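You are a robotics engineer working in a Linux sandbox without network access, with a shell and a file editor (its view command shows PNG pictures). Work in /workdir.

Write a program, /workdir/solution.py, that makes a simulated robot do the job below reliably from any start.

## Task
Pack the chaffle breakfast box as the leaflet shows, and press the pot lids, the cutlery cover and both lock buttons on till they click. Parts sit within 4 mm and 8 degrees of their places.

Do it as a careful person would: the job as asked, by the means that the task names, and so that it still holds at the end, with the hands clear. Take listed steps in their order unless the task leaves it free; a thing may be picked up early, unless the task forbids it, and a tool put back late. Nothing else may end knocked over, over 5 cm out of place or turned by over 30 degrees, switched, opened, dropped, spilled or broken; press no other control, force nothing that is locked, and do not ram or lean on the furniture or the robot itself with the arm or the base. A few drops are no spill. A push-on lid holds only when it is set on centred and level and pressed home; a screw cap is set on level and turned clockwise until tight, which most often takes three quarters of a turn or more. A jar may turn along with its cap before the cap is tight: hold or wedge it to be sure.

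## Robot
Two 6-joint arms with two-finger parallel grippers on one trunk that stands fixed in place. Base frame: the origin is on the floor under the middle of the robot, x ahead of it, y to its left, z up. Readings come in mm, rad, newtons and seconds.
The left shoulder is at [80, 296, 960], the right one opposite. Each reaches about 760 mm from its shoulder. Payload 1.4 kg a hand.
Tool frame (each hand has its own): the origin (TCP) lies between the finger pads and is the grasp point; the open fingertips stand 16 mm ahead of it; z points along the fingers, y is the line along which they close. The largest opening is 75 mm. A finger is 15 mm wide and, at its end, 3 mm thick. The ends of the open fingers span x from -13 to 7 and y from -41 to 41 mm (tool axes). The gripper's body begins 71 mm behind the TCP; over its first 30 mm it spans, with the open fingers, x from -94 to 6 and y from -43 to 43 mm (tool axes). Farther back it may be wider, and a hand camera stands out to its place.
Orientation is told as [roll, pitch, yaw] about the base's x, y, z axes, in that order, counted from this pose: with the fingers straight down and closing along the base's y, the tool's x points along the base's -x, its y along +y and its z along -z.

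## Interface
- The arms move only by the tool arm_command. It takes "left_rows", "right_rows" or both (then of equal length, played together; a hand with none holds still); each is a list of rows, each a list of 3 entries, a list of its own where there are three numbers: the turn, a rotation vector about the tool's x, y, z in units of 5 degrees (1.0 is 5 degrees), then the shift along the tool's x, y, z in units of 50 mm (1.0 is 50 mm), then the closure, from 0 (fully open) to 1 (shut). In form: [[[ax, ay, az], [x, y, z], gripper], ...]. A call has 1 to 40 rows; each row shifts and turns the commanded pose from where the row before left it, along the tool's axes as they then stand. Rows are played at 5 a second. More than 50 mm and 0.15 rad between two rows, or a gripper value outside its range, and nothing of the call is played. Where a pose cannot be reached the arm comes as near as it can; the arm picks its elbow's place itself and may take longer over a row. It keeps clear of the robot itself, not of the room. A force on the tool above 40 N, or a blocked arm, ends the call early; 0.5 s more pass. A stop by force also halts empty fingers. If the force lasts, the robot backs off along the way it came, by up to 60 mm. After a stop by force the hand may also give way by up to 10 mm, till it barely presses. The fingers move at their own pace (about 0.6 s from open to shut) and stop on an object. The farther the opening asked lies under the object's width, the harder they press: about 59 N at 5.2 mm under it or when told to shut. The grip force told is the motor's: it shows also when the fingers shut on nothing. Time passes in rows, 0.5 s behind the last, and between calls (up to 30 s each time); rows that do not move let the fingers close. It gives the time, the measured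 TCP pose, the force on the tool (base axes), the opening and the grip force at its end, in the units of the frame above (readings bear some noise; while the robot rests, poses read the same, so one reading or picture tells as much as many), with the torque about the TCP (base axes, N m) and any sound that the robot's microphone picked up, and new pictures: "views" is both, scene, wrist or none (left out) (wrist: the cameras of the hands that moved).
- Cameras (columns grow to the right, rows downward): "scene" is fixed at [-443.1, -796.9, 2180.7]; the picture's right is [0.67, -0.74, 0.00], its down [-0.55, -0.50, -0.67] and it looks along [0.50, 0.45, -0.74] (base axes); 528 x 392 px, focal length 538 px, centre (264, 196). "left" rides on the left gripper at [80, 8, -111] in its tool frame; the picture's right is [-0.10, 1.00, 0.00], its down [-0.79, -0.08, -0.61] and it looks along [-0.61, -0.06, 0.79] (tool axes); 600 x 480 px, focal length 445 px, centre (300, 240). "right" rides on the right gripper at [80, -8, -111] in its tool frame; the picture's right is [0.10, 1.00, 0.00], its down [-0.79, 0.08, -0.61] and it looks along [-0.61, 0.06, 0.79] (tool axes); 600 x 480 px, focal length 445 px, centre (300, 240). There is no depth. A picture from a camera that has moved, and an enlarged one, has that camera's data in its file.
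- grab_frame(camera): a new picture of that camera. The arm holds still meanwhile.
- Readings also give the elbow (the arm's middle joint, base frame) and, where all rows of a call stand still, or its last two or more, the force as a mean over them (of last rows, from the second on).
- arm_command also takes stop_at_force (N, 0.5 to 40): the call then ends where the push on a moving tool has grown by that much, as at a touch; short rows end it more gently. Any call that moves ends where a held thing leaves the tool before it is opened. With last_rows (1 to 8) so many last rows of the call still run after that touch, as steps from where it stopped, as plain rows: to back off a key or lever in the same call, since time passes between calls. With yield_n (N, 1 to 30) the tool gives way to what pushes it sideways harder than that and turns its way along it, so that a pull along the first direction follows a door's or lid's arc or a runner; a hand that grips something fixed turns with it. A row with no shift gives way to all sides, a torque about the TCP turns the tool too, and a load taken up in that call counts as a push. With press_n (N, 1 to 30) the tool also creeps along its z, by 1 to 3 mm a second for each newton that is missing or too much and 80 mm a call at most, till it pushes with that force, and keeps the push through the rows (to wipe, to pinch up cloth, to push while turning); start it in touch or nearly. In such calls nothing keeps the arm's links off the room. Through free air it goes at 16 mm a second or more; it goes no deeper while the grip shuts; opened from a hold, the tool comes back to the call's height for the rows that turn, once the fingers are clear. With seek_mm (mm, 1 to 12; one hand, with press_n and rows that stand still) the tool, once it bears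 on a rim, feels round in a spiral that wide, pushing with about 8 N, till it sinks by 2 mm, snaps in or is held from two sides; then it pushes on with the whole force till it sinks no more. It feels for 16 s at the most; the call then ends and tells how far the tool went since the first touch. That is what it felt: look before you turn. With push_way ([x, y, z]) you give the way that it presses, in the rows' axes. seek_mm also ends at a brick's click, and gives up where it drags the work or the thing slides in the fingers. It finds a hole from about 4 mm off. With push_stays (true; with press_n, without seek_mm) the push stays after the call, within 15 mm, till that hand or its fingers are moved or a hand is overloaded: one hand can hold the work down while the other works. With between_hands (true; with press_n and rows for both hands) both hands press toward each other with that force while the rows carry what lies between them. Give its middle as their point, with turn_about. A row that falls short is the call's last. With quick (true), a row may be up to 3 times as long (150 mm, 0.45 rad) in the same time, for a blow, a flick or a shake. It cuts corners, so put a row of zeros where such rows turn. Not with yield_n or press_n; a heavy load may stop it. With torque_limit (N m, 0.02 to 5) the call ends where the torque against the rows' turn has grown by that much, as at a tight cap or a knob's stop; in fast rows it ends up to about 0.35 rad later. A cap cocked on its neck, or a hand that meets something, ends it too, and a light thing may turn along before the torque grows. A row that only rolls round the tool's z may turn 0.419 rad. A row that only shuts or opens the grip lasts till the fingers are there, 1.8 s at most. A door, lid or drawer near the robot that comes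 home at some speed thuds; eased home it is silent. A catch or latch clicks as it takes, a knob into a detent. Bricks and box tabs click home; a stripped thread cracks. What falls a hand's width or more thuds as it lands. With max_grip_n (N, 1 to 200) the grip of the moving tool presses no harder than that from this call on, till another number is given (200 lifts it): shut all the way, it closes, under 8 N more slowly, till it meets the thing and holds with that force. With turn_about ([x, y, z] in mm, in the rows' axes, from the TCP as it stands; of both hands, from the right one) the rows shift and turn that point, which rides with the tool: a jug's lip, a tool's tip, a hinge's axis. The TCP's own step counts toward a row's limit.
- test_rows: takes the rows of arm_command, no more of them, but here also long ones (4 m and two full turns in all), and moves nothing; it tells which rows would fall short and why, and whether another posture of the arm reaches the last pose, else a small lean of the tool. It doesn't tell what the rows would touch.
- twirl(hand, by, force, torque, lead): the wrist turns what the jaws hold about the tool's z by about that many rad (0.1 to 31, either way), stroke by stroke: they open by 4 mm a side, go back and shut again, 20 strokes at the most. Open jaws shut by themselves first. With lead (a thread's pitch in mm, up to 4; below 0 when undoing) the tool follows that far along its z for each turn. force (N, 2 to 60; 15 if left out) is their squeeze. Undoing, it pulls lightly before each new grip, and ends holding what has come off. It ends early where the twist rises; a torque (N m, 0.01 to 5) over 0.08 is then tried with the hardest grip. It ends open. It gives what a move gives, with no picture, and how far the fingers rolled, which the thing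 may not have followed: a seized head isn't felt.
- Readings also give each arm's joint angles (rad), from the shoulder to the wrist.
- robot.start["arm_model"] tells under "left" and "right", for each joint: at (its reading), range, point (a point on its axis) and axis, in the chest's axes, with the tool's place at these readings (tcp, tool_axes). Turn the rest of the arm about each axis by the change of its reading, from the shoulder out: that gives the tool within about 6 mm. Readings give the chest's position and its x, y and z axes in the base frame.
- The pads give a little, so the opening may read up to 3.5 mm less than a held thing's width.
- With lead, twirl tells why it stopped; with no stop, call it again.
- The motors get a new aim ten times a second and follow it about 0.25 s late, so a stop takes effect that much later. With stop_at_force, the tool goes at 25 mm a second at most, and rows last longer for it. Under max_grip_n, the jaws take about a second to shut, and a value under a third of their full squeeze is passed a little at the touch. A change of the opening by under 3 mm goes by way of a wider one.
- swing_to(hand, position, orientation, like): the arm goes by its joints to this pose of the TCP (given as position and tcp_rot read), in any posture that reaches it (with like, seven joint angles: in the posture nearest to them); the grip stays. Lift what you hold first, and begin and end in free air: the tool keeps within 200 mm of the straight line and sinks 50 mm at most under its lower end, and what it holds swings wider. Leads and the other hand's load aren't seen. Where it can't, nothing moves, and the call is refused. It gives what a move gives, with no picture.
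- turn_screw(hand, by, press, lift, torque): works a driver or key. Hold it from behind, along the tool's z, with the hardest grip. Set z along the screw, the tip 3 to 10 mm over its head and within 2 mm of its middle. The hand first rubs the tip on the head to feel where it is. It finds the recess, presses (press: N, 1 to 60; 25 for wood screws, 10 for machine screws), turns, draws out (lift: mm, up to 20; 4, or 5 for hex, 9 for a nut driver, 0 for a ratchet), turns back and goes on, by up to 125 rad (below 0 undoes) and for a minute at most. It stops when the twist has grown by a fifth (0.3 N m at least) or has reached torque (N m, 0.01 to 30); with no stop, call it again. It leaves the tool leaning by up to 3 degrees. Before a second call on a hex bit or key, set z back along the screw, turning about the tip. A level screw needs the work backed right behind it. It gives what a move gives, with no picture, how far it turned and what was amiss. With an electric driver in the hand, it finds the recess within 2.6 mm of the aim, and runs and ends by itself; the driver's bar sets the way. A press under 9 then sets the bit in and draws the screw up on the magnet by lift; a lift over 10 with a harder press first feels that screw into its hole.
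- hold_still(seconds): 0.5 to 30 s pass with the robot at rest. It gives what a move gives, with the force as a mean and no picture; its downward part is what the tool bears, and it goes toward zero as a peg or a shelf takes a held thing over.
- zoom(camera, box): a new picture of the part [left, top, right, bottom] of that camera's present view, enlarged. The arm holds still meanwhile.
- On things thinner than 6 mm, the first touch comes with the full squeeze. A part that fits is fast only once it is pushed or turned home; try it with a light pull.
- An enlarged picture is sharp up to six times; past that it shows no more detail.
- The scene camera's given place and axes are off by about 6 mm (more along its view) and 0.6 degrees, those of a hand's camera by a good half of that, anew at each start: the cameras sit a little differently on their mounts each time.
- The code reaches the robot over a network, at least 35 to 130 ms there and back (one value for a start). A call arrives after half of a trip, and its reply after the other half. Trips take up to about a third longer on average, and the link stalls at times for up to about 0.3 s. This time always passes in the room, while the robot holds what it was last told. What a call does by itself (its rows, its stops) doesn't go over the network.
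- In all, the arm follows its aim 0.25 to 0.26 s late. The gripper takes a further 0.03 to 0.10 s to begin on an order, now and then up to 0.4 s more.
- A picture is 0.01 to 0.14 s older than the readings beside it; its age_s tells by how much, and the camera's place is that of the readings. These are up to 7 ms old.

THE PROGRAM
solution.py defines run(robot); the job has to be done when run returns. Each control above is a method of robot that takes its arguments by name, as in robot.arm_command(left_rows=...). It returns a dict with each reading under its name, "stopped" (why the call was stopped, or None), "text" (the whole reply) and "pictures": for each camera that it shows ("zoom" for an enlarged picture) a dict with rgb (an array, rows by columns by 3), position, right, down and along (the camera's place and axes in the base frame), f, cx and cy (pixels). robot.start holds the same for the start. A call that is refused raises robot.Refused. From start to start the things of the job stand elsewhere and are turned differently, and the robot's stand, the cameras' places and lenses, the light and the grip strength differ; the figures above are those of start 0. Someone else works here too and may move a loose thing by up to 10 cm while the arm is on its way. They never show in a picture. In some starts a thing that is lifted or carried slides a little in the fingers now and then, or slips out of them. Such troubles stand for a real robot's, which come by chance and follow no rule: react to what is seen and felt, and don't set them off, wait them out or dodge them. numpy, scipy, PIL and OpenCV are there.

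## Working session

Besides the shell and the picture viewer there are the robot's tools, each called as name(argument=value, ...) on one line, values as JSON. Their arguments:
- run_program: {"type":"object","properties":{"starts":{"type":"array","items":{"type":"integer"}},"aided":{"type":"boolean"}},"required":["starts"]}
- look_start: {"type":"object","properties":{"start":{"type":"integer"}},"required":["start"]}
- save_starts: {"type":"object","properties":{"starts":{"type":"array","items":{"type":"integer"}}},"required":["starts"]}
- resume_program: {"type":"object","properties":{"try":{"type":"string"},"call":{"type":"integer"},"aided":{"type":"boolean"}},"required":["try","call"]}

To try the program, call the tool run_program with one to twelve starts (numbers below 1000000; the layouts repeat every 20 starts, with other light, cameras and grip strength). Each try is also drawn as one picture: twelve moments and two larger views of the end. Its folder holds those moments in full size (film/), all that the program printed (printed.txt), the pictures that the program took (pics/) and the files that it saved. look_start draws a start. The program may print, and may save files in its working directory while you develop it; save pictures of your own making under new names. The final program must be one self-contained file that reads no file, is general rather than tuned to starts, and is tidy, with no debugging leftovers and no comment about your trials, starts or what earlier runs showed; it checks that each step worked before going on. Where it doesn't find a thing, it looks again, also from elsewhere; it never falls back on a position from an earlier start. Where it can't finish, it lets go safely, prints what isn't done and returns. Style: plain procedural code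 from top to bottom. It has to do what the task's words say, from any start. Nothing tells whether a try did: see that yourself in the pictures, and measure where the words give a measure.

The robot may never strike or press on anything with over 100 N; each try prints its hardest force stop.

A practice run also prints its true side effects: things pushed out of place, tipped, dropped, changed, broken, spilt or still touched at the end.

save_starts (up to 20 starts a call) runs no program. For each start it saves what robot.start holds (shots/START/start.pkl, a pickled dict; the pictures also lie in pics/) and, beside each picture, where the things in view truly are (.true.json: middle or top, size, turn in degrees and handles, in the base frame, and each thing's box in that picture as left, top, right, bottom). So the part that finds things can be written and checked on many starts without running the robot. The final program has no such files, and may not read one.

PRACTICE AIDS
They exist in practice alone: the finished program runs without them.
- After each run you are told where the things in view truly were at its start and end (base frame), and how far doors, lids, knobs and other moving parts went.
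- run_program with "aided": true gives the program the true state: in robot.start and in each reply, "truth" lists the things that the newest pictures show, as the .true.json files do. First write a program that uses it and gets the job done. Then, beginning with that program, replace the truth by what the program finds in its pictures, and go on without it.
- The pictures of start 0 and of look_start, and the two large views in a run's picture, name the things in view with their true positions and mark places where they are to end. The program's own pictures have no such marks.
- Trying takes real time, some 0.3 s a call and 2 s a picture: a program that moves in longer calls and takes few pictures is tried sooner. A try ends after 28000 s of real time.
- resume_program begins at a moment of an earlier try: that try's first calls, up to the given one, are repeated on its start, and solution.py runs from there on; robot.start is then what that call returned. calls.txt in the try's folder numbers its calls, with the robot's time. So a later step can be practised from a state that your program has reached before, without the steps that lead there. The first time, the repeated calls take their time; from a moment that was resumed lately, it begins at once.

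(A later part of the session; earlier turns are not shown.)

run_program(starts=[227,231,235,232,224,246,248,258])

```text
start 227: the program ran to its end; ended at 1085 s after 796 calls; force stops 0; side effects: none; picture: runs/044_start227/film.png
truly, at the start (base frame, mm): breakfast box middle [564.0, -3.0, 778.0], turned -88.0 degrees; long divider middle [631.0, 238.0, 775.0], turned -65.0 degrees; short divider middle [602.0, 225.0, 775.0], turned -65.0 degrees; short divider middle [573.0, 211.0, 775.0], turned -65.0 degrees; ice pack middle [716.0, 284.0, 766.0], turned 117.0 degrees; chaffle half middle [346.0, 308.0, 763.0], turned -109.0 degrees; chaffle half middle [466.0, 391.0, 772.0], turned 110.0 degrees; chaffle half middle [529.0, 431.0, 763.0], turned -82.0 degrees; sausage link middle [397.0, 465.0, 759.0], turned -3.0 degrees; sausage link middle [692.0, 484.0, 750.0], turned -10.0 degrees; syrup pot middle [407.0, 12.0, 759.0], turned -124.0 degrees; cream cheese pot middle [462.0, -184.0, 759.0], turned -87.0 degrees; breakfast box lid middle [598.0, -300.0, 748.0], turned -90.0 degrees; travel fork middle [389.0, -342.0, 744.0], turned -90.0 degrees; travel spoon middle [326.0, -350.0, 744.0], turned -93.0 degrees; pot lid middle [353.0, -212.0, 745.0], turned -69.0 degrees
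truly, at the end (base frame, mm): breakfast box middle [424.0, -6.0, 778.0], turned -89.0 degrees; breakfast box lid middle [424.0, -5.0, 810.0], turned -89.0 degrees; travel fork middle [436.0, -5.0, 811.0], turned -89.0 degrees; travel spoon middle [411.0, -5.0, 811.0], turned -89.0 degrees; cutlery cover middle [424.0, -5.0, 816.0], turned -89.0 degrees; lock button middle [426.0, -129.0, 815.0], turned 69.0 degrees; lock button middle [421.0, 117.0, 815.0], turned 62.0 degrees; sausage board middle [422.0, 430.0, 744.0], turned -89.0 degrees; toast rack middle [448.0, 240.0, 751.0], turned -90.0 degrees; divider stand middle [597.0, 223.0, 752.0], turned -64.0 degrees
trying again at 888 s, because the button is not where it was
packed: long divider 0.7 mm/0 deg, short divider 1.2 mm/1 deg, short divider 0.3 mm/1 deg, lid 0.1 mm/0 deg, ice pack 2.2 mm/0 deg, cover clicked, cheese pot 0.7 mm/0 deg, syrup pot 0.3 mm/0 deg, fork 0.6 mm/0 deg, pot lid clicked, pot lid clicked, button clicked, button clicked, chaffle 1.8 mm/1 deg, chaffle 1.6 mm/1 deg, chaffle 1.9 mm/0 deg, chaffle 1.1 mm/1 deg, sausage 2.9 mm/0 deg, sausage 1.2 mm/0 deg, spoon 1.1 mm/0 deg
the job is done

start 231: the program ran to its end; ended at 1043 s after 765 calls; force stops 0; side effects: none; picture: runs/044_start231/film.png
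truly, at the start (base frame, mm): breakfast box middle [539.0, 62.0, 778.0], turned -95.0 degrees; long divider middle [581.0, 308.0, 775.0], turned -90.0 degrees; short divider middle [549.0, 308.0, 775.0], turned -90.0 degrees; short divider middle [517.0, 307.0, 775.0], turned -90.0 degrees; ice pack middle [679.0, 436.0, 766.0], turned -39.0 degrees; chaffle half middle [527.0, 435.0, 763.0], turned -120.0 degrees; chaffle half middle [294.0, 404.0, 763.0], turned -56.0 degrees; chaffle half middle [430.0, 416.0, 772.0], turned -78.0 degrees; chaffle half middle [273.0, 133.0, 763.0], turned 72.0 degrees; sausage link middle [334.0, 483.0, 756.0], turned 177.0 degrees; sausage link middle [519.0, 532.0, 750.0], turned 1.0 degrees; syrup pot middle [282.0, 247.0, 759.0], turned -79.0 degrees; cream cheese pot middle [379.0, 174.0, 759.0], turned 62.0 degrees; breakfast box lid middle [549.0, -263.0, 748.0], turned -90.0 degrees; travel fork middle [362.0, -275.0, 744.0], turned -90.0 degrees; travel spoon middle [400.0, -38.0, 744.0], turned 96.0 degrees
truly, at the end (base frame, mm): breakfast box middle [429.0, -8.0, 778.0], turned -94.0 degrees; breakfast box lid middle [429.0, -8.0, 810.0], turned -94.0 degrees; travel fork middle [441.0, -9.0, 811.0], turned -95.0 degrees; travel spoon middle [417.0, -7.0, 811.0], turned -95.0 degrees; cutlery cover middle [429.0, -8.0, 816.0], turned -94.0 degrees; lock button middle [420.0, -131.0, 815.0], turned -160.0 degrees; lock button middle [439.0, 114.0, 815.0], turned -120.0 degrees; sausage board middle [401.0, 427.0, 744.0], turned -89.0 degrees; toast rack middle [398.0, 290.0, 751.0], turned -90.0 degrees; divider stand middle [548.0, 308.0, 752.0], turned -90.0 degrees
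trying again at 744 s, because the pot lid is not where it was
trying again at 884 s, because the button is not where it was
packed: long divider 1.3 mm/0 deg, short divider 0.8 mm/1 deg, short divider 1.7 mm/1 deg, lid 0.2 mm/0 deg, ice pack 2.5 mm/1 deg, cover clicked, cheese pot 1.6 mm/0 deg, syrup pot 0.5 mm/0 deg, fork 0.4 mm/0 deg, pot lid clicked, pot lid clicked, button clicked, button clicked, chaffle 2.2 mm/1 deg, chaffle 1.9 mm/0 deg, chaffle 1.6 mm/0 deg, chaffle 2.1 mm/0 deg, sausage 2.2 mm/0 deg, sausage 2.0 mm/0 deg, spoon 1.2 mm/0 deg
the job is done

start 235: the program ran to its end; ended at 1025 s after 779 calls; force stops 0; side effects: none; picture: runs/044_start235/film.png
truly, at the start (base frame, mm): breakfast box middle [537.0, -53.0, 778.0], turned -89.0 degrees; long divider middle [581.0, 204.0, 775.0], turned -105.0 degrees; short divider middle [551.0, 213.0, 775.0], turned -105.0 degrees; short divider middle [520.0, 221.0, 775.0], turned -105.0 degrees; ice pack middle [647.0, 393.0, 766.0], turned 0.0 degrees; chaffle half middle [532.0, 362.0, 763.0], turned -30.0 degrees; chaffle half middle [282.0, 148.0, 763.0], turned -59.0 degrees; chaffle half middle [654.0, 61.0, 763.0], turned -87.0 degrees; chaffle half middle [725.0, 204.0, 763.0], turned 148.0 degrees; sausage link middle [360.0, 445.0, 759.0], turned 88.0 degrees; sausage link middle [423.0, 368.0, 759.0], turned -7.0 degrees; syrup pot middle [313.0, -143.0, 759.0], turned 85.0 degrees; cream cheese pot middle [406.0, -23.0, 759.0], turned -33.0 degrees; breakfast box lid middle [548.0, -350.0, 748.0], turned -90.0 degrees; travel fork middle [339.0, -400.0, 744.0], turned -92.0 degrees; travel spoon middle [282.0, -378.0, 744.0], turned -97.0 degrees
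truly, at the end (base frame, mm): breakfast box middle [442.0, -4.0, 778.0], turned -90.0 degrees; breakfast box lid middle [442.0, -3.0, 810.0], turned -90.0 degrees; travel fork middle [455.0, -3.0, 811.0], turned -89.0 degrees; travel spoon middle [430.0, -5.0, 811.0], turned -89.0 degrees; cutlery cover middle [442.0, -3.0, 816.0], turned 90.0 degrees; lock button middle [443.0, -127.0, 815.0], turned -10.0 degrees; lock button middle [442.0, 119.0, 815.0], turned 135.0 degrees; toast rack middle [398.0, 190.0, 751.0], turned -90.0 degrees; divider stand middle [553.0, 213.0, 752.0], turned -106.0 degrees; linen caddy middle [503.0, 710.0, 771.0], turned -90.0 degrees
trying again at 743 s, because the pot lid is not where it was
packed: long divider 1.5 mm/0 deg, short divider 0.5 mm/1 deg, short divider 1.7 mm/0 deg, lid 0.4 mm/0 deg, ice pack 2.7 mm/0 deg, cover clicked, cheese pot 1.2 mm/0 deg, syrup pot 0.9 mm/0 deg, fork 0.7 mm/0 deg, pot lid clicked, pot lid clicked, button clicked, button clicked, chaffle 2.2 mm/0 deg, chaffle 2.2 mm/1 deg, chaffle 1.9 mm/1 deg, chaffle 2.3 mm/1 deg, sausage 2.5 mm/0 deg, sausage 2.1 mm/0 deg, spoon 1.8 mm/1 deg
the job is done

start 232: the program ran to its end; ended at 1309 s after 926 calls; force stops 0; side effects: none; picture: runs/044_start232/film.png
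truly, at the start (base frame, mm): breakfast box middle [557.0, 116.0, 778.0], turned -87.0 degrees; long divider middle [662.0, 366.0, 775.0], turned -92.0 degrees; short divider middle [630.0, 367.0, 775.0], turned -92.0 degrees; short divider middle [598.0, 368.0, 775.0], turned -92.0 degrees; ice pack middle [801.0, 348.0, 766.0], turned -72.0 degrees; chaffle half middle [356.0, 458.0, 763.0], turned -109.0 degrees; chaffle half middle [328.0, 347.0, 763.0], turned 100.0 degrees; chaffle half middle [427.0, 187.0, 763.0], turned 82.0 degrees; chaffle half middle [550.0, 588.0, 763.0], turned 60.0 degrees; sausage link middle [430.0, 463.0, 759.0], turned -78.0 degrees; sausage link middle [522.0, 473.0, 750.0], turned -141.0 degrees; syrup pot middle [361.0, 220.0, 759.0], turned 162.0 degrees; cream cheese pot middle [399.0, 49.0, 759.0], turned -102.0 degrees; breakfast box lid middle [597.0, -177.0, 748.0], turned -91.0 degrees; travel fork middle [391.0, -279.0, 744.0], turned -90.0 degrees; travel spoon middle [348.0, -251.0, 744.0], turned -85.0 degrees
truly, at the end (base frame, mm): breakfast box middle [461.0, 165.0, 778.0], turned -87.0 degrees; breakfast box lid middle [460.0, 166.0, 810.0], turned -87.0 degrees; travel fork middle [472.0, 166.0, 811.0], turned -87.0 degrees; travel spoon middle [449.0, 166.0, 811.0], turned -87.0 degrees; cutlery cover middle [460.0, 166.0, 816.0], turned -87.0 degrees; lock button middle [467.0, 42.0, 815.0], turned 129.0 degrees; lock button middle [454.0, 288.0, 815.0], turned 58.0 degrees; sausage board middle [438.0, 495.0, 744.0], turned -90.0 degrees; toast rack middle [448.0, 340.0, 751.0], turned -90.0 degrees; divider stand middle [589.0, 376.0, 752.0], turned -113.0 degrees
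trying again at 265 s, because the left arm cannot go straight there
trying again at 985 s, because the pot lid is not where it was
packed: long divider 0.6 mm/0 deg, short divider 0.7 mm/0 deg, short divider 0.7 mm/1 deg, lid 0.2 mm/0 deg, ice pack 2.4 mm/0 deg, cover clicked, cheese pot 1.2 mm/0 deg, syrup pot 1.1 mm/0 deg, fork 1.0 mm/1 deg, pot lid clicked, pot lid clicked, button clicked, button clicked, chaffle 1.2 mm/1 deg, chaffle 1.4 mm/1 deg, chaffle 1.4 mm/1 deg, chaffle 1.5 mm/1 deg, sausage 1.5 mm/0 deg, sausage 1.8 mm/0 deg, spoon 1.2 mm/0 deg
the job is done

start 224: the program ran to its end; ended at 1101 s after 841 calls; force stops 0; side effects: none; picture: runs/044_start224/film.png
truly, at the start (base frame, mm): breakfast box middle [558.0, 10.0, 778.0], turned -90.0 degrees; long divider middle [660.0, 260.0, 775.0], turned -90.0 degrees; short divider middle [628.0, 260.0, 775.0], turned -90.0 degrees; short divider middle [596.0, 260.0, 775.0], turned -90.0 degrees; ice pack middle [808.0, 367.0, 766.0], turned -125.0 degrees; chaffle half middle [395.0, 144.0, 768.0], turned 68.0 degrees; chaffle half middle [524.0, 374.0, 763.0], turned 72.0 degrees; chaffle half middle [751.0, 248.0, 763.0], turned -61.0 degrees; chaffle half middle [492.0, 500.0, 763.0], turned 20.0 degrees; sausage link middle [341.0, 378.0, 750.0], turned 39.0 degrees; sausage link middle [628.0, 472.0, 750.0], turned 172.0 degrees; syrup pot middle [343.0, 257.0, 759.0], turned -134.0 degrees; cream cheese pot middle [325.0, -85.0, 759.0], turned -162.0 degrees; breakfast box lid middle [598.0, -300.0, 748.0], turned -90.0 degrees; travel fork middle [399.0, -410.0, 744.0], turned -170.0 degrees; travel spoon middle [348.0, -263.0, 744.0], turned -80.0 degrees
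truly, at the end (base frame, mm): breakfast box middle [448.0, -17.0, 778.0], turned -89.0 degrees; breakfast box lid middle [449.0, -18.0, 810.0], turned -89.0 degrees; travel fork middle [461.0, -17.0, 811.0], turned -89.0 degrees; travel spoon middle [438.0, -18.0, 811.0], turned -88.0 degrees; cutlery cover middle [449.0, -18.0, 816.0], turned -89.0 degrees; lock button middle [445.0, 106.0, 815.0], turned 117.0 degrees; lock button middle [451.0, -140.0, 815.0], turned -139.0 degrees; divider stand middle [592.0, 254.0, 752.0], turned -71.0 degrees
trying again at 895 s, because the button is not where it was
packed: long divider 1.1 mm/1 deg, short divider 2.9 mm/1 deg, short divider 1.1 mm/1 deg, lid 0.3 mm/0 deg, ice pack 2.4 mm/1 deg, cover clicked, cheese pot 0.7 mm/0 deg, syrup pot 1.1 mm/0 deg, fork 0.8 mm/0 deg, pot lid clicked, pot lid clicked, button clicked, button clicked, chaffle 1.6 mm/0 deg, chaffle 0.7 mm/1 deg, chaffle 1.5 mm/1 deg, chaffle 1.4 mm/0 deg, sausage 1.4 mm/0 deg, sausage 1.3 mm/2 deg, spoon 1.2 mm/0 deg
the job is done

start 246: the program ran to its end; ended at 1380 s after 948 calls; force stops 0; side effects: none; picture: runs/044_start246/film.png
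truly, at the start (base frame, mm): breakfast box middle [578.0, 0.0, 778.0], turned -85.0 degrees; long divider middle [670.0, 250.0, 775.0], turned -84.0 degrees; short divider middle [638.0, 247.0, 775.0], turned -84.0 degrees; short divider middle [607.0, 243.0, 775.0], turned -84.0 degrees; ice pack middle [601.0, 481.0, 766.0], turned -43.0 degrees; chaffle half middle [357.0, 311.0, 763.0], turned 7.0 degrees; chaffle half middle [392.0, 152.0, 763.0], turned 178.0 degrees; chaffle half middle [778.0, 140.0, 763.0], turned 77.0 degrees; chaffle half middle [523.0, 460.0, 763.0], turned 105.0 degrees; sausage link middle [695.0, 397.0, 750.0], turned -13.0 degrees; sausage link middle [529.0, 351.0, 750.0], turned -52.0 degrees; syrup pot middle [423.0, 74.0, 759.0], turned 50.0 degrees; cream cheese pot middle [352.0, 4.0, 759.0], turned -95.0 degrees; breakfast box lid middle [598.0, -300.0, 748.0], turned -90.0 degrees; travel fork middle [312.0, -379.0, 744.0], turned -85.0 degrees; travel spoon middle [379.0, -323.0, 744.0], turned -99.0 degrees
truly, at the end (base frame, mm): breakfast box middle [432.0, -12.0, 778.0], turned -86.0 degrees; breakfast box lid middle [431.0, -13.0, 810.0], turned -86.0 degrees; travel fork middle [442.0, -12.0, 811.0], turned -85.0 degrees; travel spoon middle [419.0, -14.0, 811.0], turned -85.0 degrees; cutlery cover middle [431.0, -13.0, 816.0], turned -85.0 degrees; lock button middle [422.0, 111.0, 815.0], turned 71.0 degrees; lock button middle [441.0, -135.0, 815.0], turned -11.0 degrees; sausage board middle [438.0, 395.0, 744.0], turned -90.0 degrees; toast rack middle [448.0, 240.0, 751.0], turned -90.0 degrees; divider stand middle [607.0, 241.0, 752.0], turned -65.0 degrees
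packed: long divider 1.0 mm/0 deg, short divider 0.9 mm/0 deg, short divider 0.8 mm/0 deg, lid 0.3 mm/0 deg, ice pack 3.1 mm/1 deg, cover clicked, cheese pot 0.6 mm/0 deg, syrup pot 1.5 mm/0 deg, fork 1.0 mm/0 deg, pot lid clicked, pot lid clicked, button clicked, button clicked, chaffle 1.7 mm/1 deg, chaffle 2.2 mm/0 deg, chaffle 1.9 mm/1 deg, chaffle 2.7 mm/0 deg, sausage 1.5 mm/3 deg, sausage 2.1 mm/0 deg, spoon 1.5 mm/0 deg
the job is done

start 248: the program ran to its end; ended at 1273 s after 991 calls; force stops 0; side effects: none; picture: runs/044_start248/film.png
truly, at the start (base frame, mm): breakfast box middle [553.0, 3.0, 778.0], turned -87.0 degrees; long divider middle [653.0, 276.0, 775.0], turned -84.0 degrees; short divider middle [621.0, 272.0, 775.0], turned -84.0 degrees; short divider middle [589.0, 269.0, 775.0], turned -84.0 degrees; ice pack middle [775.0, 154.0, 766.0], turned 62.0 degrees; chaffle half middle [485.0, 393.0, 772.0], turned 136.0 degrees; chaffle half middle [465.0, 251.0, 770.0], turned -101.0 degrees; chaffle half middle [775.0, 309.0, 763.0], turned 61.0 degrees; chaffle half middle [332.0, 158.0, 763.0], turned 86.0 degrees; sausage link middle [349.0, 470.0, 750.0], turned 88.0 degrees; sausage link middle [359.0, 337.0, 750.0], turned 90.0 degrees; syrup pot middle [414.0, -23.0, 759.0], turned 101.0 degrees; cream cheese pot middle [335.0, -33.0, 759.0], turned 56.0 degrees; breakfast box lid middle [598.0, -300.0, 748.0], turned -90.0 degrees; travel fork middle [322.0, -370.0, 744.0], turned -86.0 degrees; travel spoon middle [386.0, -310.0, 744.0], turned -84.0 degrees
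truly, at the end (base frame, mm): breakfast box middle [426.0, -37.0, 778.0], turned -83.0 degrees; breakfast box lid middle [427.0, -37.0, 810.0], turned -83.0 degrees; travel fork middle [438.0, -37.0, 811.0], turned -82.0 degrees; travel spoon middle [417.0, -38.0, 811.0], turned -85.0 degrees; cutlery cover middle [427.0, -37.0, 816.0], turned -83.0 degrees; lock button middle [410.0, 85.0, 815.0], turned -123.0 degrees; lock button middle [441.0, -159.0, 815.0], turned 159.0 degrees; divider stand middle [592.0, 260.0, 752.0], turned -65.0 degrees
trying again at 208 s, because the box is not where it was
trying again at 400 s, because the short divider sits askew
trying again at 436 s, because the short divider has shifted
trying again at 690 s, because the chaffle is not where it was
trying again at 936 s, because the fingers met something beside the pot lid
trying again at 1132 s, because the button has slid in the fingers
packed: long divider 0.5 mm/0 deg, short divider 1.6 mm/1 deg, short divider 1.1 mm/0 deg, lid 0.1 mm/0 deg, ice pack 1.4 mm/1 deg, cover clicked, cheese pot 0.3 mm/1 deg, syrup pot 1.7 mm/0 deg, fork 1.5 mm/1 deg, pot lid clicked, pot lid clicked, button clicked, button clicked, chaffle 1.2 mm/1 deg, chaffle 1.5 mm/0 deg, chaffle 1.4 mm/1 deg, chaffle 1.3 mm/1 deg, sausage 0.9 mm/1 deg, sausage 3.3 mm/0 deg, spoon 1.8 mm/2 deg
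the job is done

start 258: the program ran to its end; ended at 1229 s after 928 calls; force stops 0; side effects: none; picture: runs/044_start258/film.png
truly, at the start (base frame, mm): breakfast box middle [541.0, -83.0, 778.0], turned -91.0 degrees; long divider middle [620.0, 165.0, 775.0], turned -86.0 degrees; short divider middle [589.0, 163.0, 775.0], turned -86.0 degrees; short divider middle [557.0, 161.0, 775.0], turned -86.0 degrees; ice pack middle [673.0, 367.0, 766.0], turned 126.0 degrees; chaffle half middle [459.0, 128.0, 769.0], turned -134.0 degrees; chaffle half middle [632.0, 283.0, 763.0], turned 6.0 degrees; chaffle half middle [752.0, 120.0, 763.0], turned 172.0 degrees; chaffle half middle [298.0, 282.0, 763.0], turned 104.0 degrees; sausage link middle [526.0, 353.0, 750.0], turned -117.0 degrees; sausage link middle [387.0, 379.0, 757.0], turned -39.0 degrees; syrup pot middle [353.0, -294.0, 759.0], turned -101.0 degrees; cream cheese pot middle [329.0, -149.0, 759.0], turned 103.0 degrees; breakfast box lid middle [548.0, -400.0, 748.0], turned -90.0 degrees; travel fork middle [345.0, -483.0, 744.0], turned -88.0 degrees; travel spoon middle [295.0, -501.0, 744.0], turned -91.0 degrees
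truly, at the end (base frame, mm): breakfast box middle [395.0, -112.0, 778.0], turned -97.0 degrees; breakfast box lid middle [395.0, -111.0, 810.0], turned -97.0 degrees; travel fork middle [406.0, -113.0, 811.0], turned -97.0 degrees; travel spoon middle [382.0, -109.0, 811.0], turned -97.0 degrees; cutlery cover middle [395.0, -111.0, 816.0], turned -97.0 degrees; lock button middle [411.0, 10.0, 815.0], turned 112.0 degrees; linen caddy middle [503.0, 660.0, 771.0], turned -90.0 degrees; toast rack middle [380.0, 151.0, 751.0], turned -86.0 degrees
trying again at 357 s, because the short divider has slid in the fingers
trying again at 373 s, because the box is not where it was
trying again at 457 s, because the short divider is not where it was
trying again at 898 s, because the pot lid is not where it was
packed: long divider 1.3 mm/0 deg, short divider 1.3 mm/1 deg, short divider 1.6 mm/0 deg, lid 0.1 mm/0 deg, ice pack 2.6 mm/0 deg, cover clicked, cheese pot 0.8 mm/0 deg, syrup pot 0.4 mm/0 deg, fork 0.8 mm/0 deg, pot lid clicked, pot lid clicked, button clicked, button clicked, chaffle 2.3 mm/0 deg, chaffle 2.3 mm/0 deg, chaffle 2.4 mm/0 deg, chaffle 0.6 mm/1 deg, sausage 2.6 mm/0 deg, sausage 2.3 mm/0 deg, spoon 1.1 mm/1 deg
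the job is done
```

```bash
cd /workdir; python3 dev/endpics.py 044; cat dev/endpics.py
```

```text
# endpics.py RUNPREFIX -> /tmp/m.png: per start the last steep views into the open box
import sys,glob,os,json,numpy as np,cv2
rows=[]
for run in sorted(glob.glob('/workdir/runs/%s*'%sys.argv[1])):
    fs=sorted((int(f.split('_')[0]),f) for f in os.listdir(run+'/pics') if not f.endswith('json'))[3:]
    fs=[f for _,f in fs][-90:]; ok=[]
    for k,f in enumerate(fs):
        J=json.load(open(run+'/pics/'+f[:-3]+'json'))
        im=cv2.imread(run+'/pics/'+f); h=cv2.cvtColor(cv2.resize(im,(300,240)),cv2.COLOR_BGR2HSV).astype(int)[:130,60:240]
        green=((h[...,0]>38)&(h[...,0]<68)&(h[...,1]>90)).sum(); gold=((h[...,0]>12)&(h[...,0]<25)&(h[...,1]>120)).sum()
        if green>500 and gold>250 and J['along'][2]<-0.6 and J['position'][2]>930: ok.append(k)
    pick=(ok or [0])[-2:]; pick=pick*2 if len(pick)<2 else pick
    ims=[cv2.resize(cv2.imread(run+'/pics/'+fs[k])[:360],(480,288)) for k in pick]
    for k,i in zip(pick,ims): cv2.putText(i,run[-3:]+' '+fs[k],(3,14),0,.5,(0,255,255),1)
    rows.append(np.hstack(ims))
if len(rows)%2: rows.append(0*rows[0])
cv2.imwrite('/tmp/m.png',np.vstack([np.hstack(rows[i:i+2]) for i in range(0,len(rows),2)]))
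```

View /tmp/m.png

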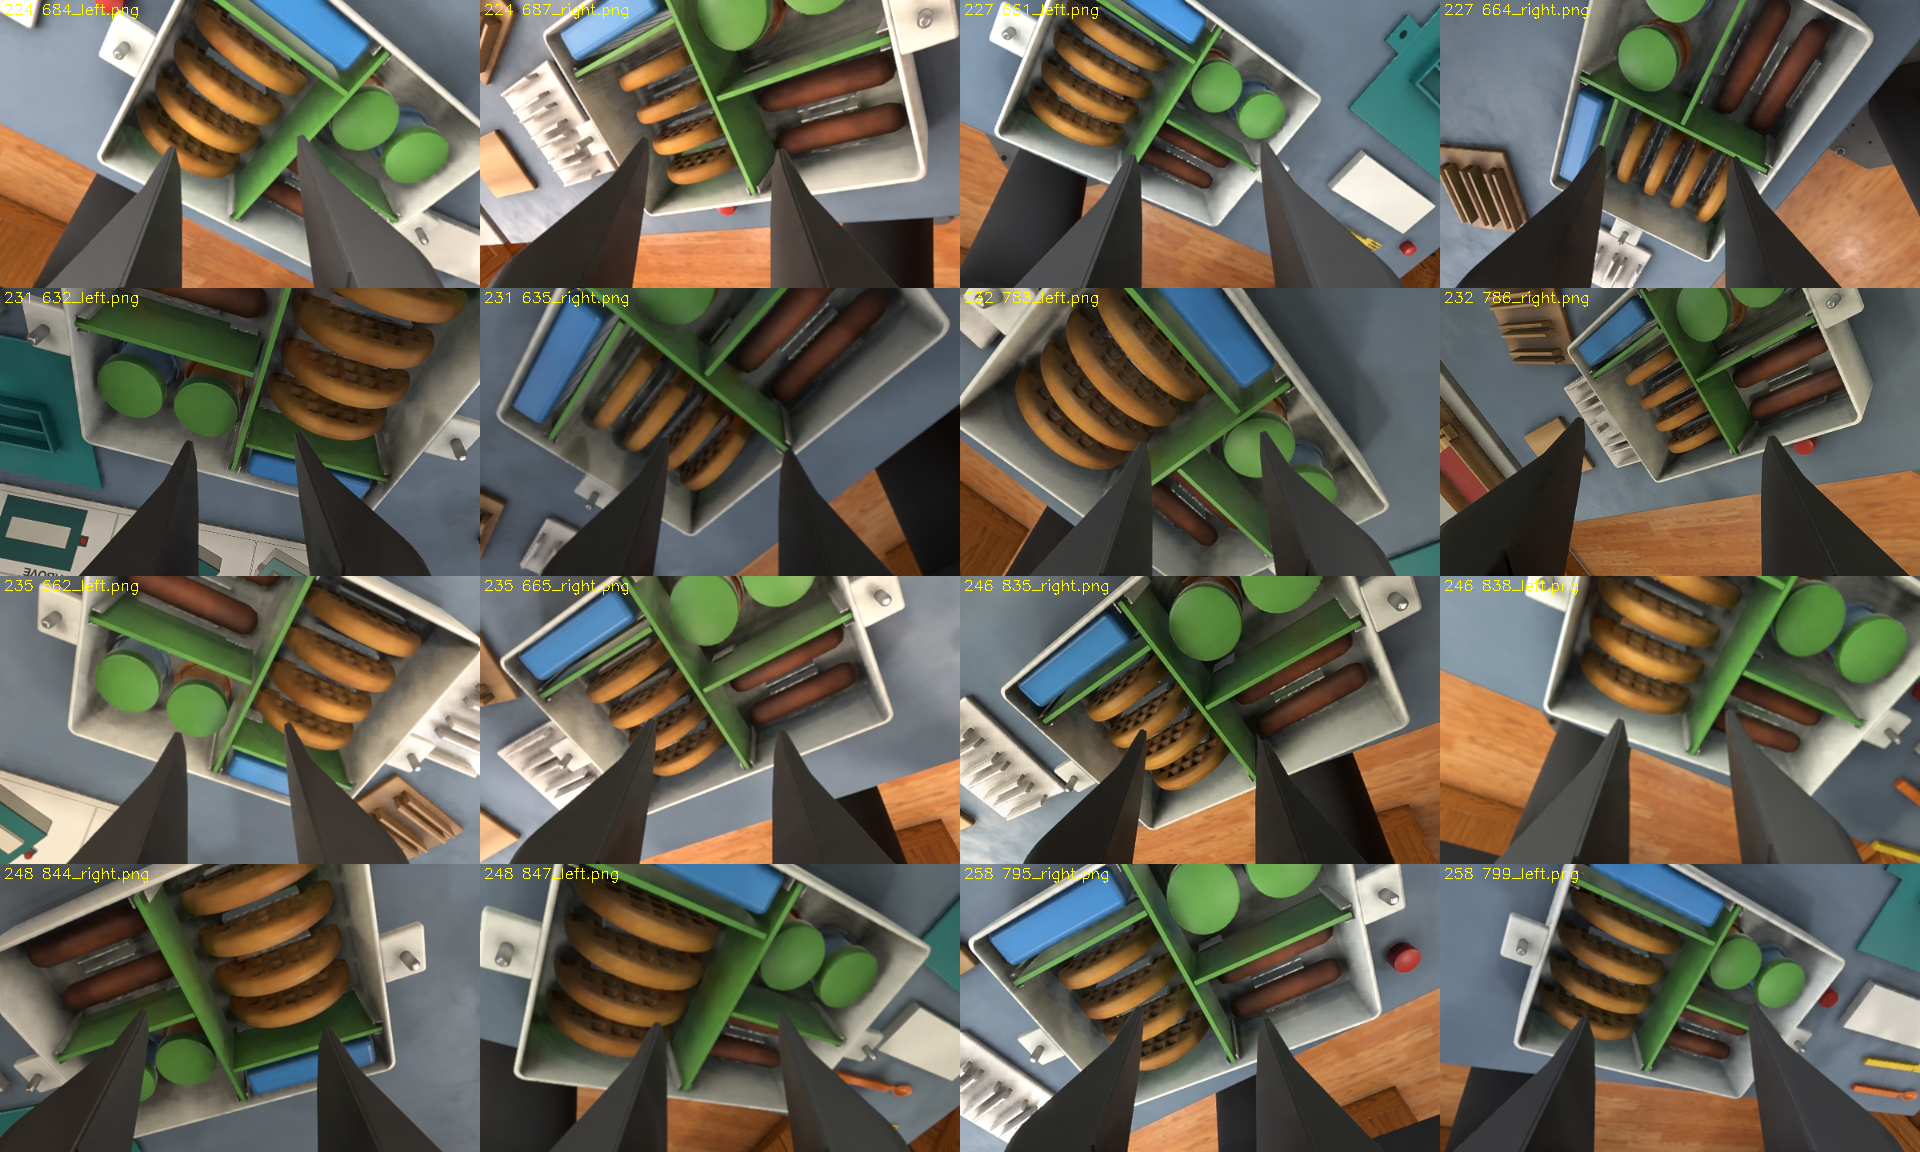

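View /workdir/runs/044_start258/film.png

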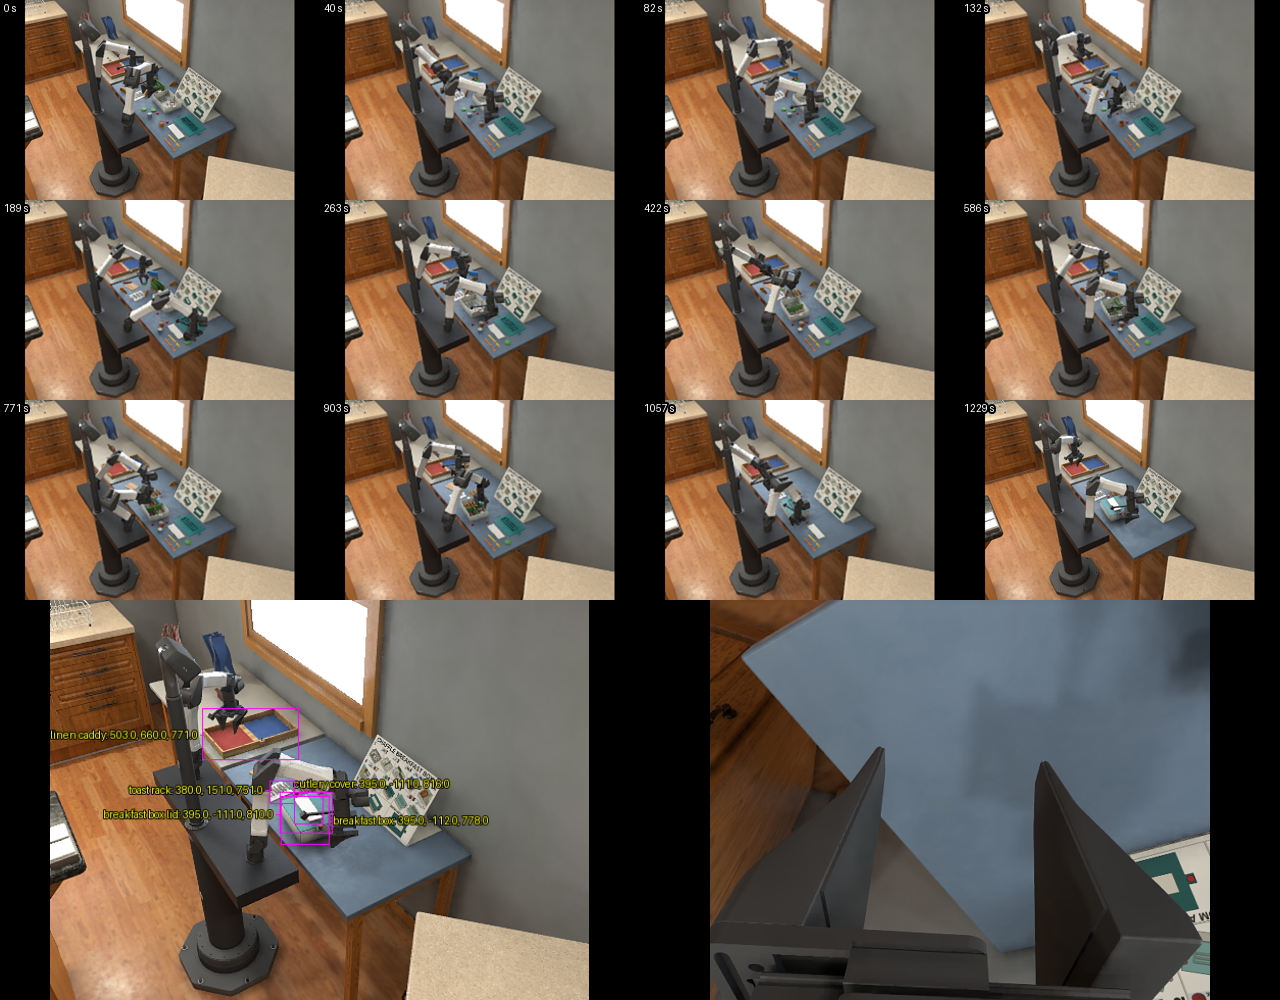

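```bash
cd /workdir; ls runs/044_start258 runs/044_start258/film; ls runs/044_start258/pics | tail -12; cat dev/pm.py; grep -n -i "heard\|snap\|pop\|thud" runs/044_start258/calls.txt | head; tail -5 runs/044_start258/calls.txt
```

```text
runs/044_start258:
calls.txt
film
film.png
pics
printed.txt
solution.py

runs/044_start258/film:
00_0s.png
01_40s.png
02_82s.png
03_132s.png
04_189s.png
05_263s.png
06_422s.png
07_586s.png
08_771s.png
09_903s.png
10_1057s.png
11_1229s.png
952_left.json
952_left.png
953_right.json
953_right.png
956_right.json
956_right.png
964_right.json
964_right.png
967_left.json
967_left.png
968_right.json
968_right.png
# pm.py RUN t0 t1 [cols] -> montage of program pictures between sim times
import sys,os,json,glob,re
from PIL import Image,ImageDraw
run=glob.glob(f'/workdir/runs/*{sys.argv[1]}')[-1]
a,b=float(sys.argv[2]),float(sys.argv[3]); cols=int(sys.argv[4]) if len(sys.argv)>4 else 4
T={int(l.split()[0]):float(l.split()[1]) for l in open(run+'/calls.txt')}; T[0]=0
files=sorted((int(f.split('_')[0]),f) for f in os.listdir(run+'/pics') if not f.endswith('json'))
shots=[float(l.split()[1]) for l in open(run+'/calls.txt') if l.split()[3] in('grab_frame','zoom')]
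sel=[(f,n,t) for (n,f),t in zip(files[3:],shots) if a<=t<=b]
w=1400//cols; h=w*4//5
M=Image.new('RGB',(w*cols,h*((len(sel)+cols-1)//cols)))
for k,(f,n,t) in enumerate(sel):
    im=Image.open(run+'/pics/'+f).convert('RGB').resize((w,h)); ImageDraw.Draw(im).text((4,4),f'{f} t={t}',fill=(255,255,0)); M.paste(im,(k%cols*w,k//cols*h))
M.save('/tmp/m.png'); print([s[0] for s in sel])
924 1219.9 s arm_command
925 1220.7 s arm_command
926 1224.3 s arm_command
927 1225.1 s arm_command
928 1228.6 s arm_command
```

```bash
cd /workdir; python3 dev/pm.py 044_start258 1170 1229 4
```

```text
['940_left.png', '941_right.png', '952_left.png', '953_right.png', '956_right.png', '964_right.png', '967_left.png', '968_right.png']
```

View /tmp/m.png

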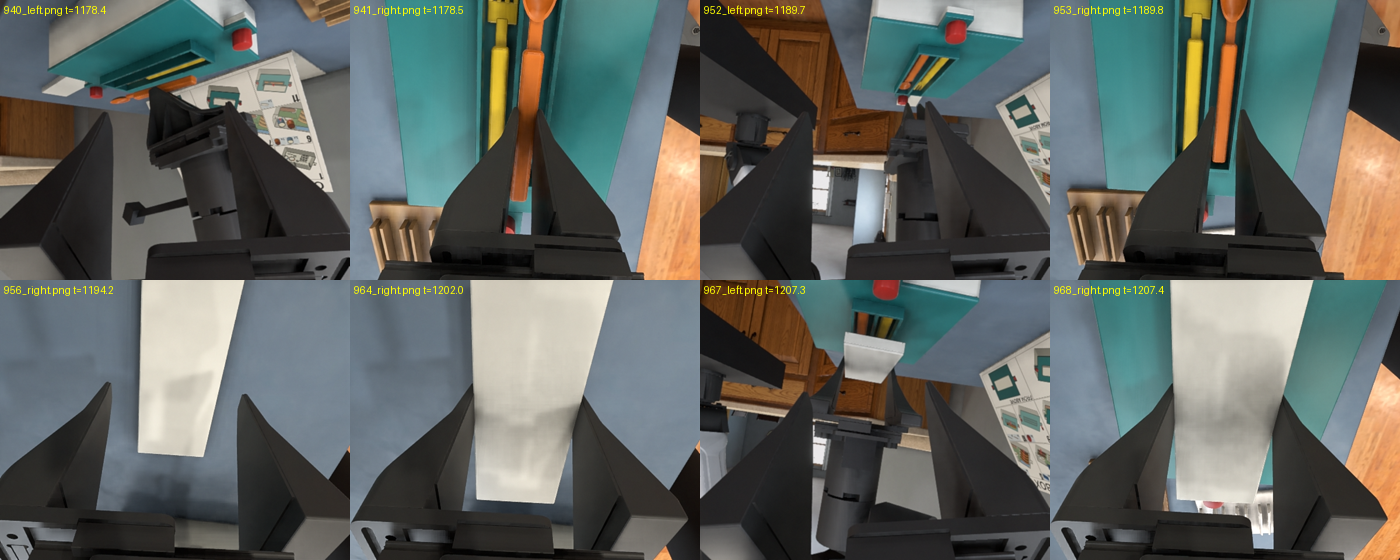

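```bash
cd /workdir; python3 dev/pm.py 044_start248 375 470 5; cp /tmp/m.png /tmp/e1.png; python3 dev/pm.py 044_start248 920 965 5; cp /tmp/m.png /tmp/e2.png; python3 dev/pm.py 044_start258 340 385 5; cp /tmp/m.png /tmp/e3.png; python3 dev/pm.py 043_start223 1030 1100 5; cp /tmp/m.png /tmp/e4.png; cat runs/043_start*/printed.txt | grep -v "^packed"
```

```text
['313_right.png', '314_left.png', '315_left.png', '319_right.png', '320_left.png', '335_right.png', '336_left.png', '340_left.png', '351_left.png', '353_right.png', '354_left.png', '365_right.png', '366_left.png', '369_left.png', '373_left.png', '389_right.png', '390_left.png', '391_left.png', '396_right.png', '397_left.png']
['776_left.png', '779_left.png', '783_left.png', '792_left.png', '795_right.png', '796_left.png']
['274_right.png', '275_left.png', '276_left.png', '282_left.png', '283_right.png', '288_right.png', '289_left.png', '294_right.png']
['831_right.png', '834_left.png', '835_right.png', '854_left.png', '855_right.png', '857_right.png', '859_right.png', '861_right.png', '863_right.png', '865_right.png', '869_right.png', '878_right.png', '881_left.png', '882_right.png']
trying again at 1065 s, because the button is not in its seat
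the job is done
trying again at 141 s, because the box is not where it was
trying again at 482 s, because the ice pack has slid in the fingers
trying again at 514 s, because the ice pack has slid in the fingers
the job is done
trying again at 156 s, because the syrup pot is not where it was
trying again at 556 s, because the left arm stopped: stopped in row 3 (left hand): the held thing left the tool; the commanded pose is now the measured one
the job is done
trying again at 577 s, because the left arm stopped: stopped in row 4 (left hand): the held thing left the tool; the commanded pose is now the measured one
the job is done
the job is done
trying again at 295 s, because the long divider is not where it was
the job is done
trying again at 153 s, because the pot lid is not where it was
trying again at 445 s, because the short divider has shifted
the job is done
trying again at 336 s, because the short divider has shifted
trying again at 408 s, because the short divider has shifted
the job is done
```

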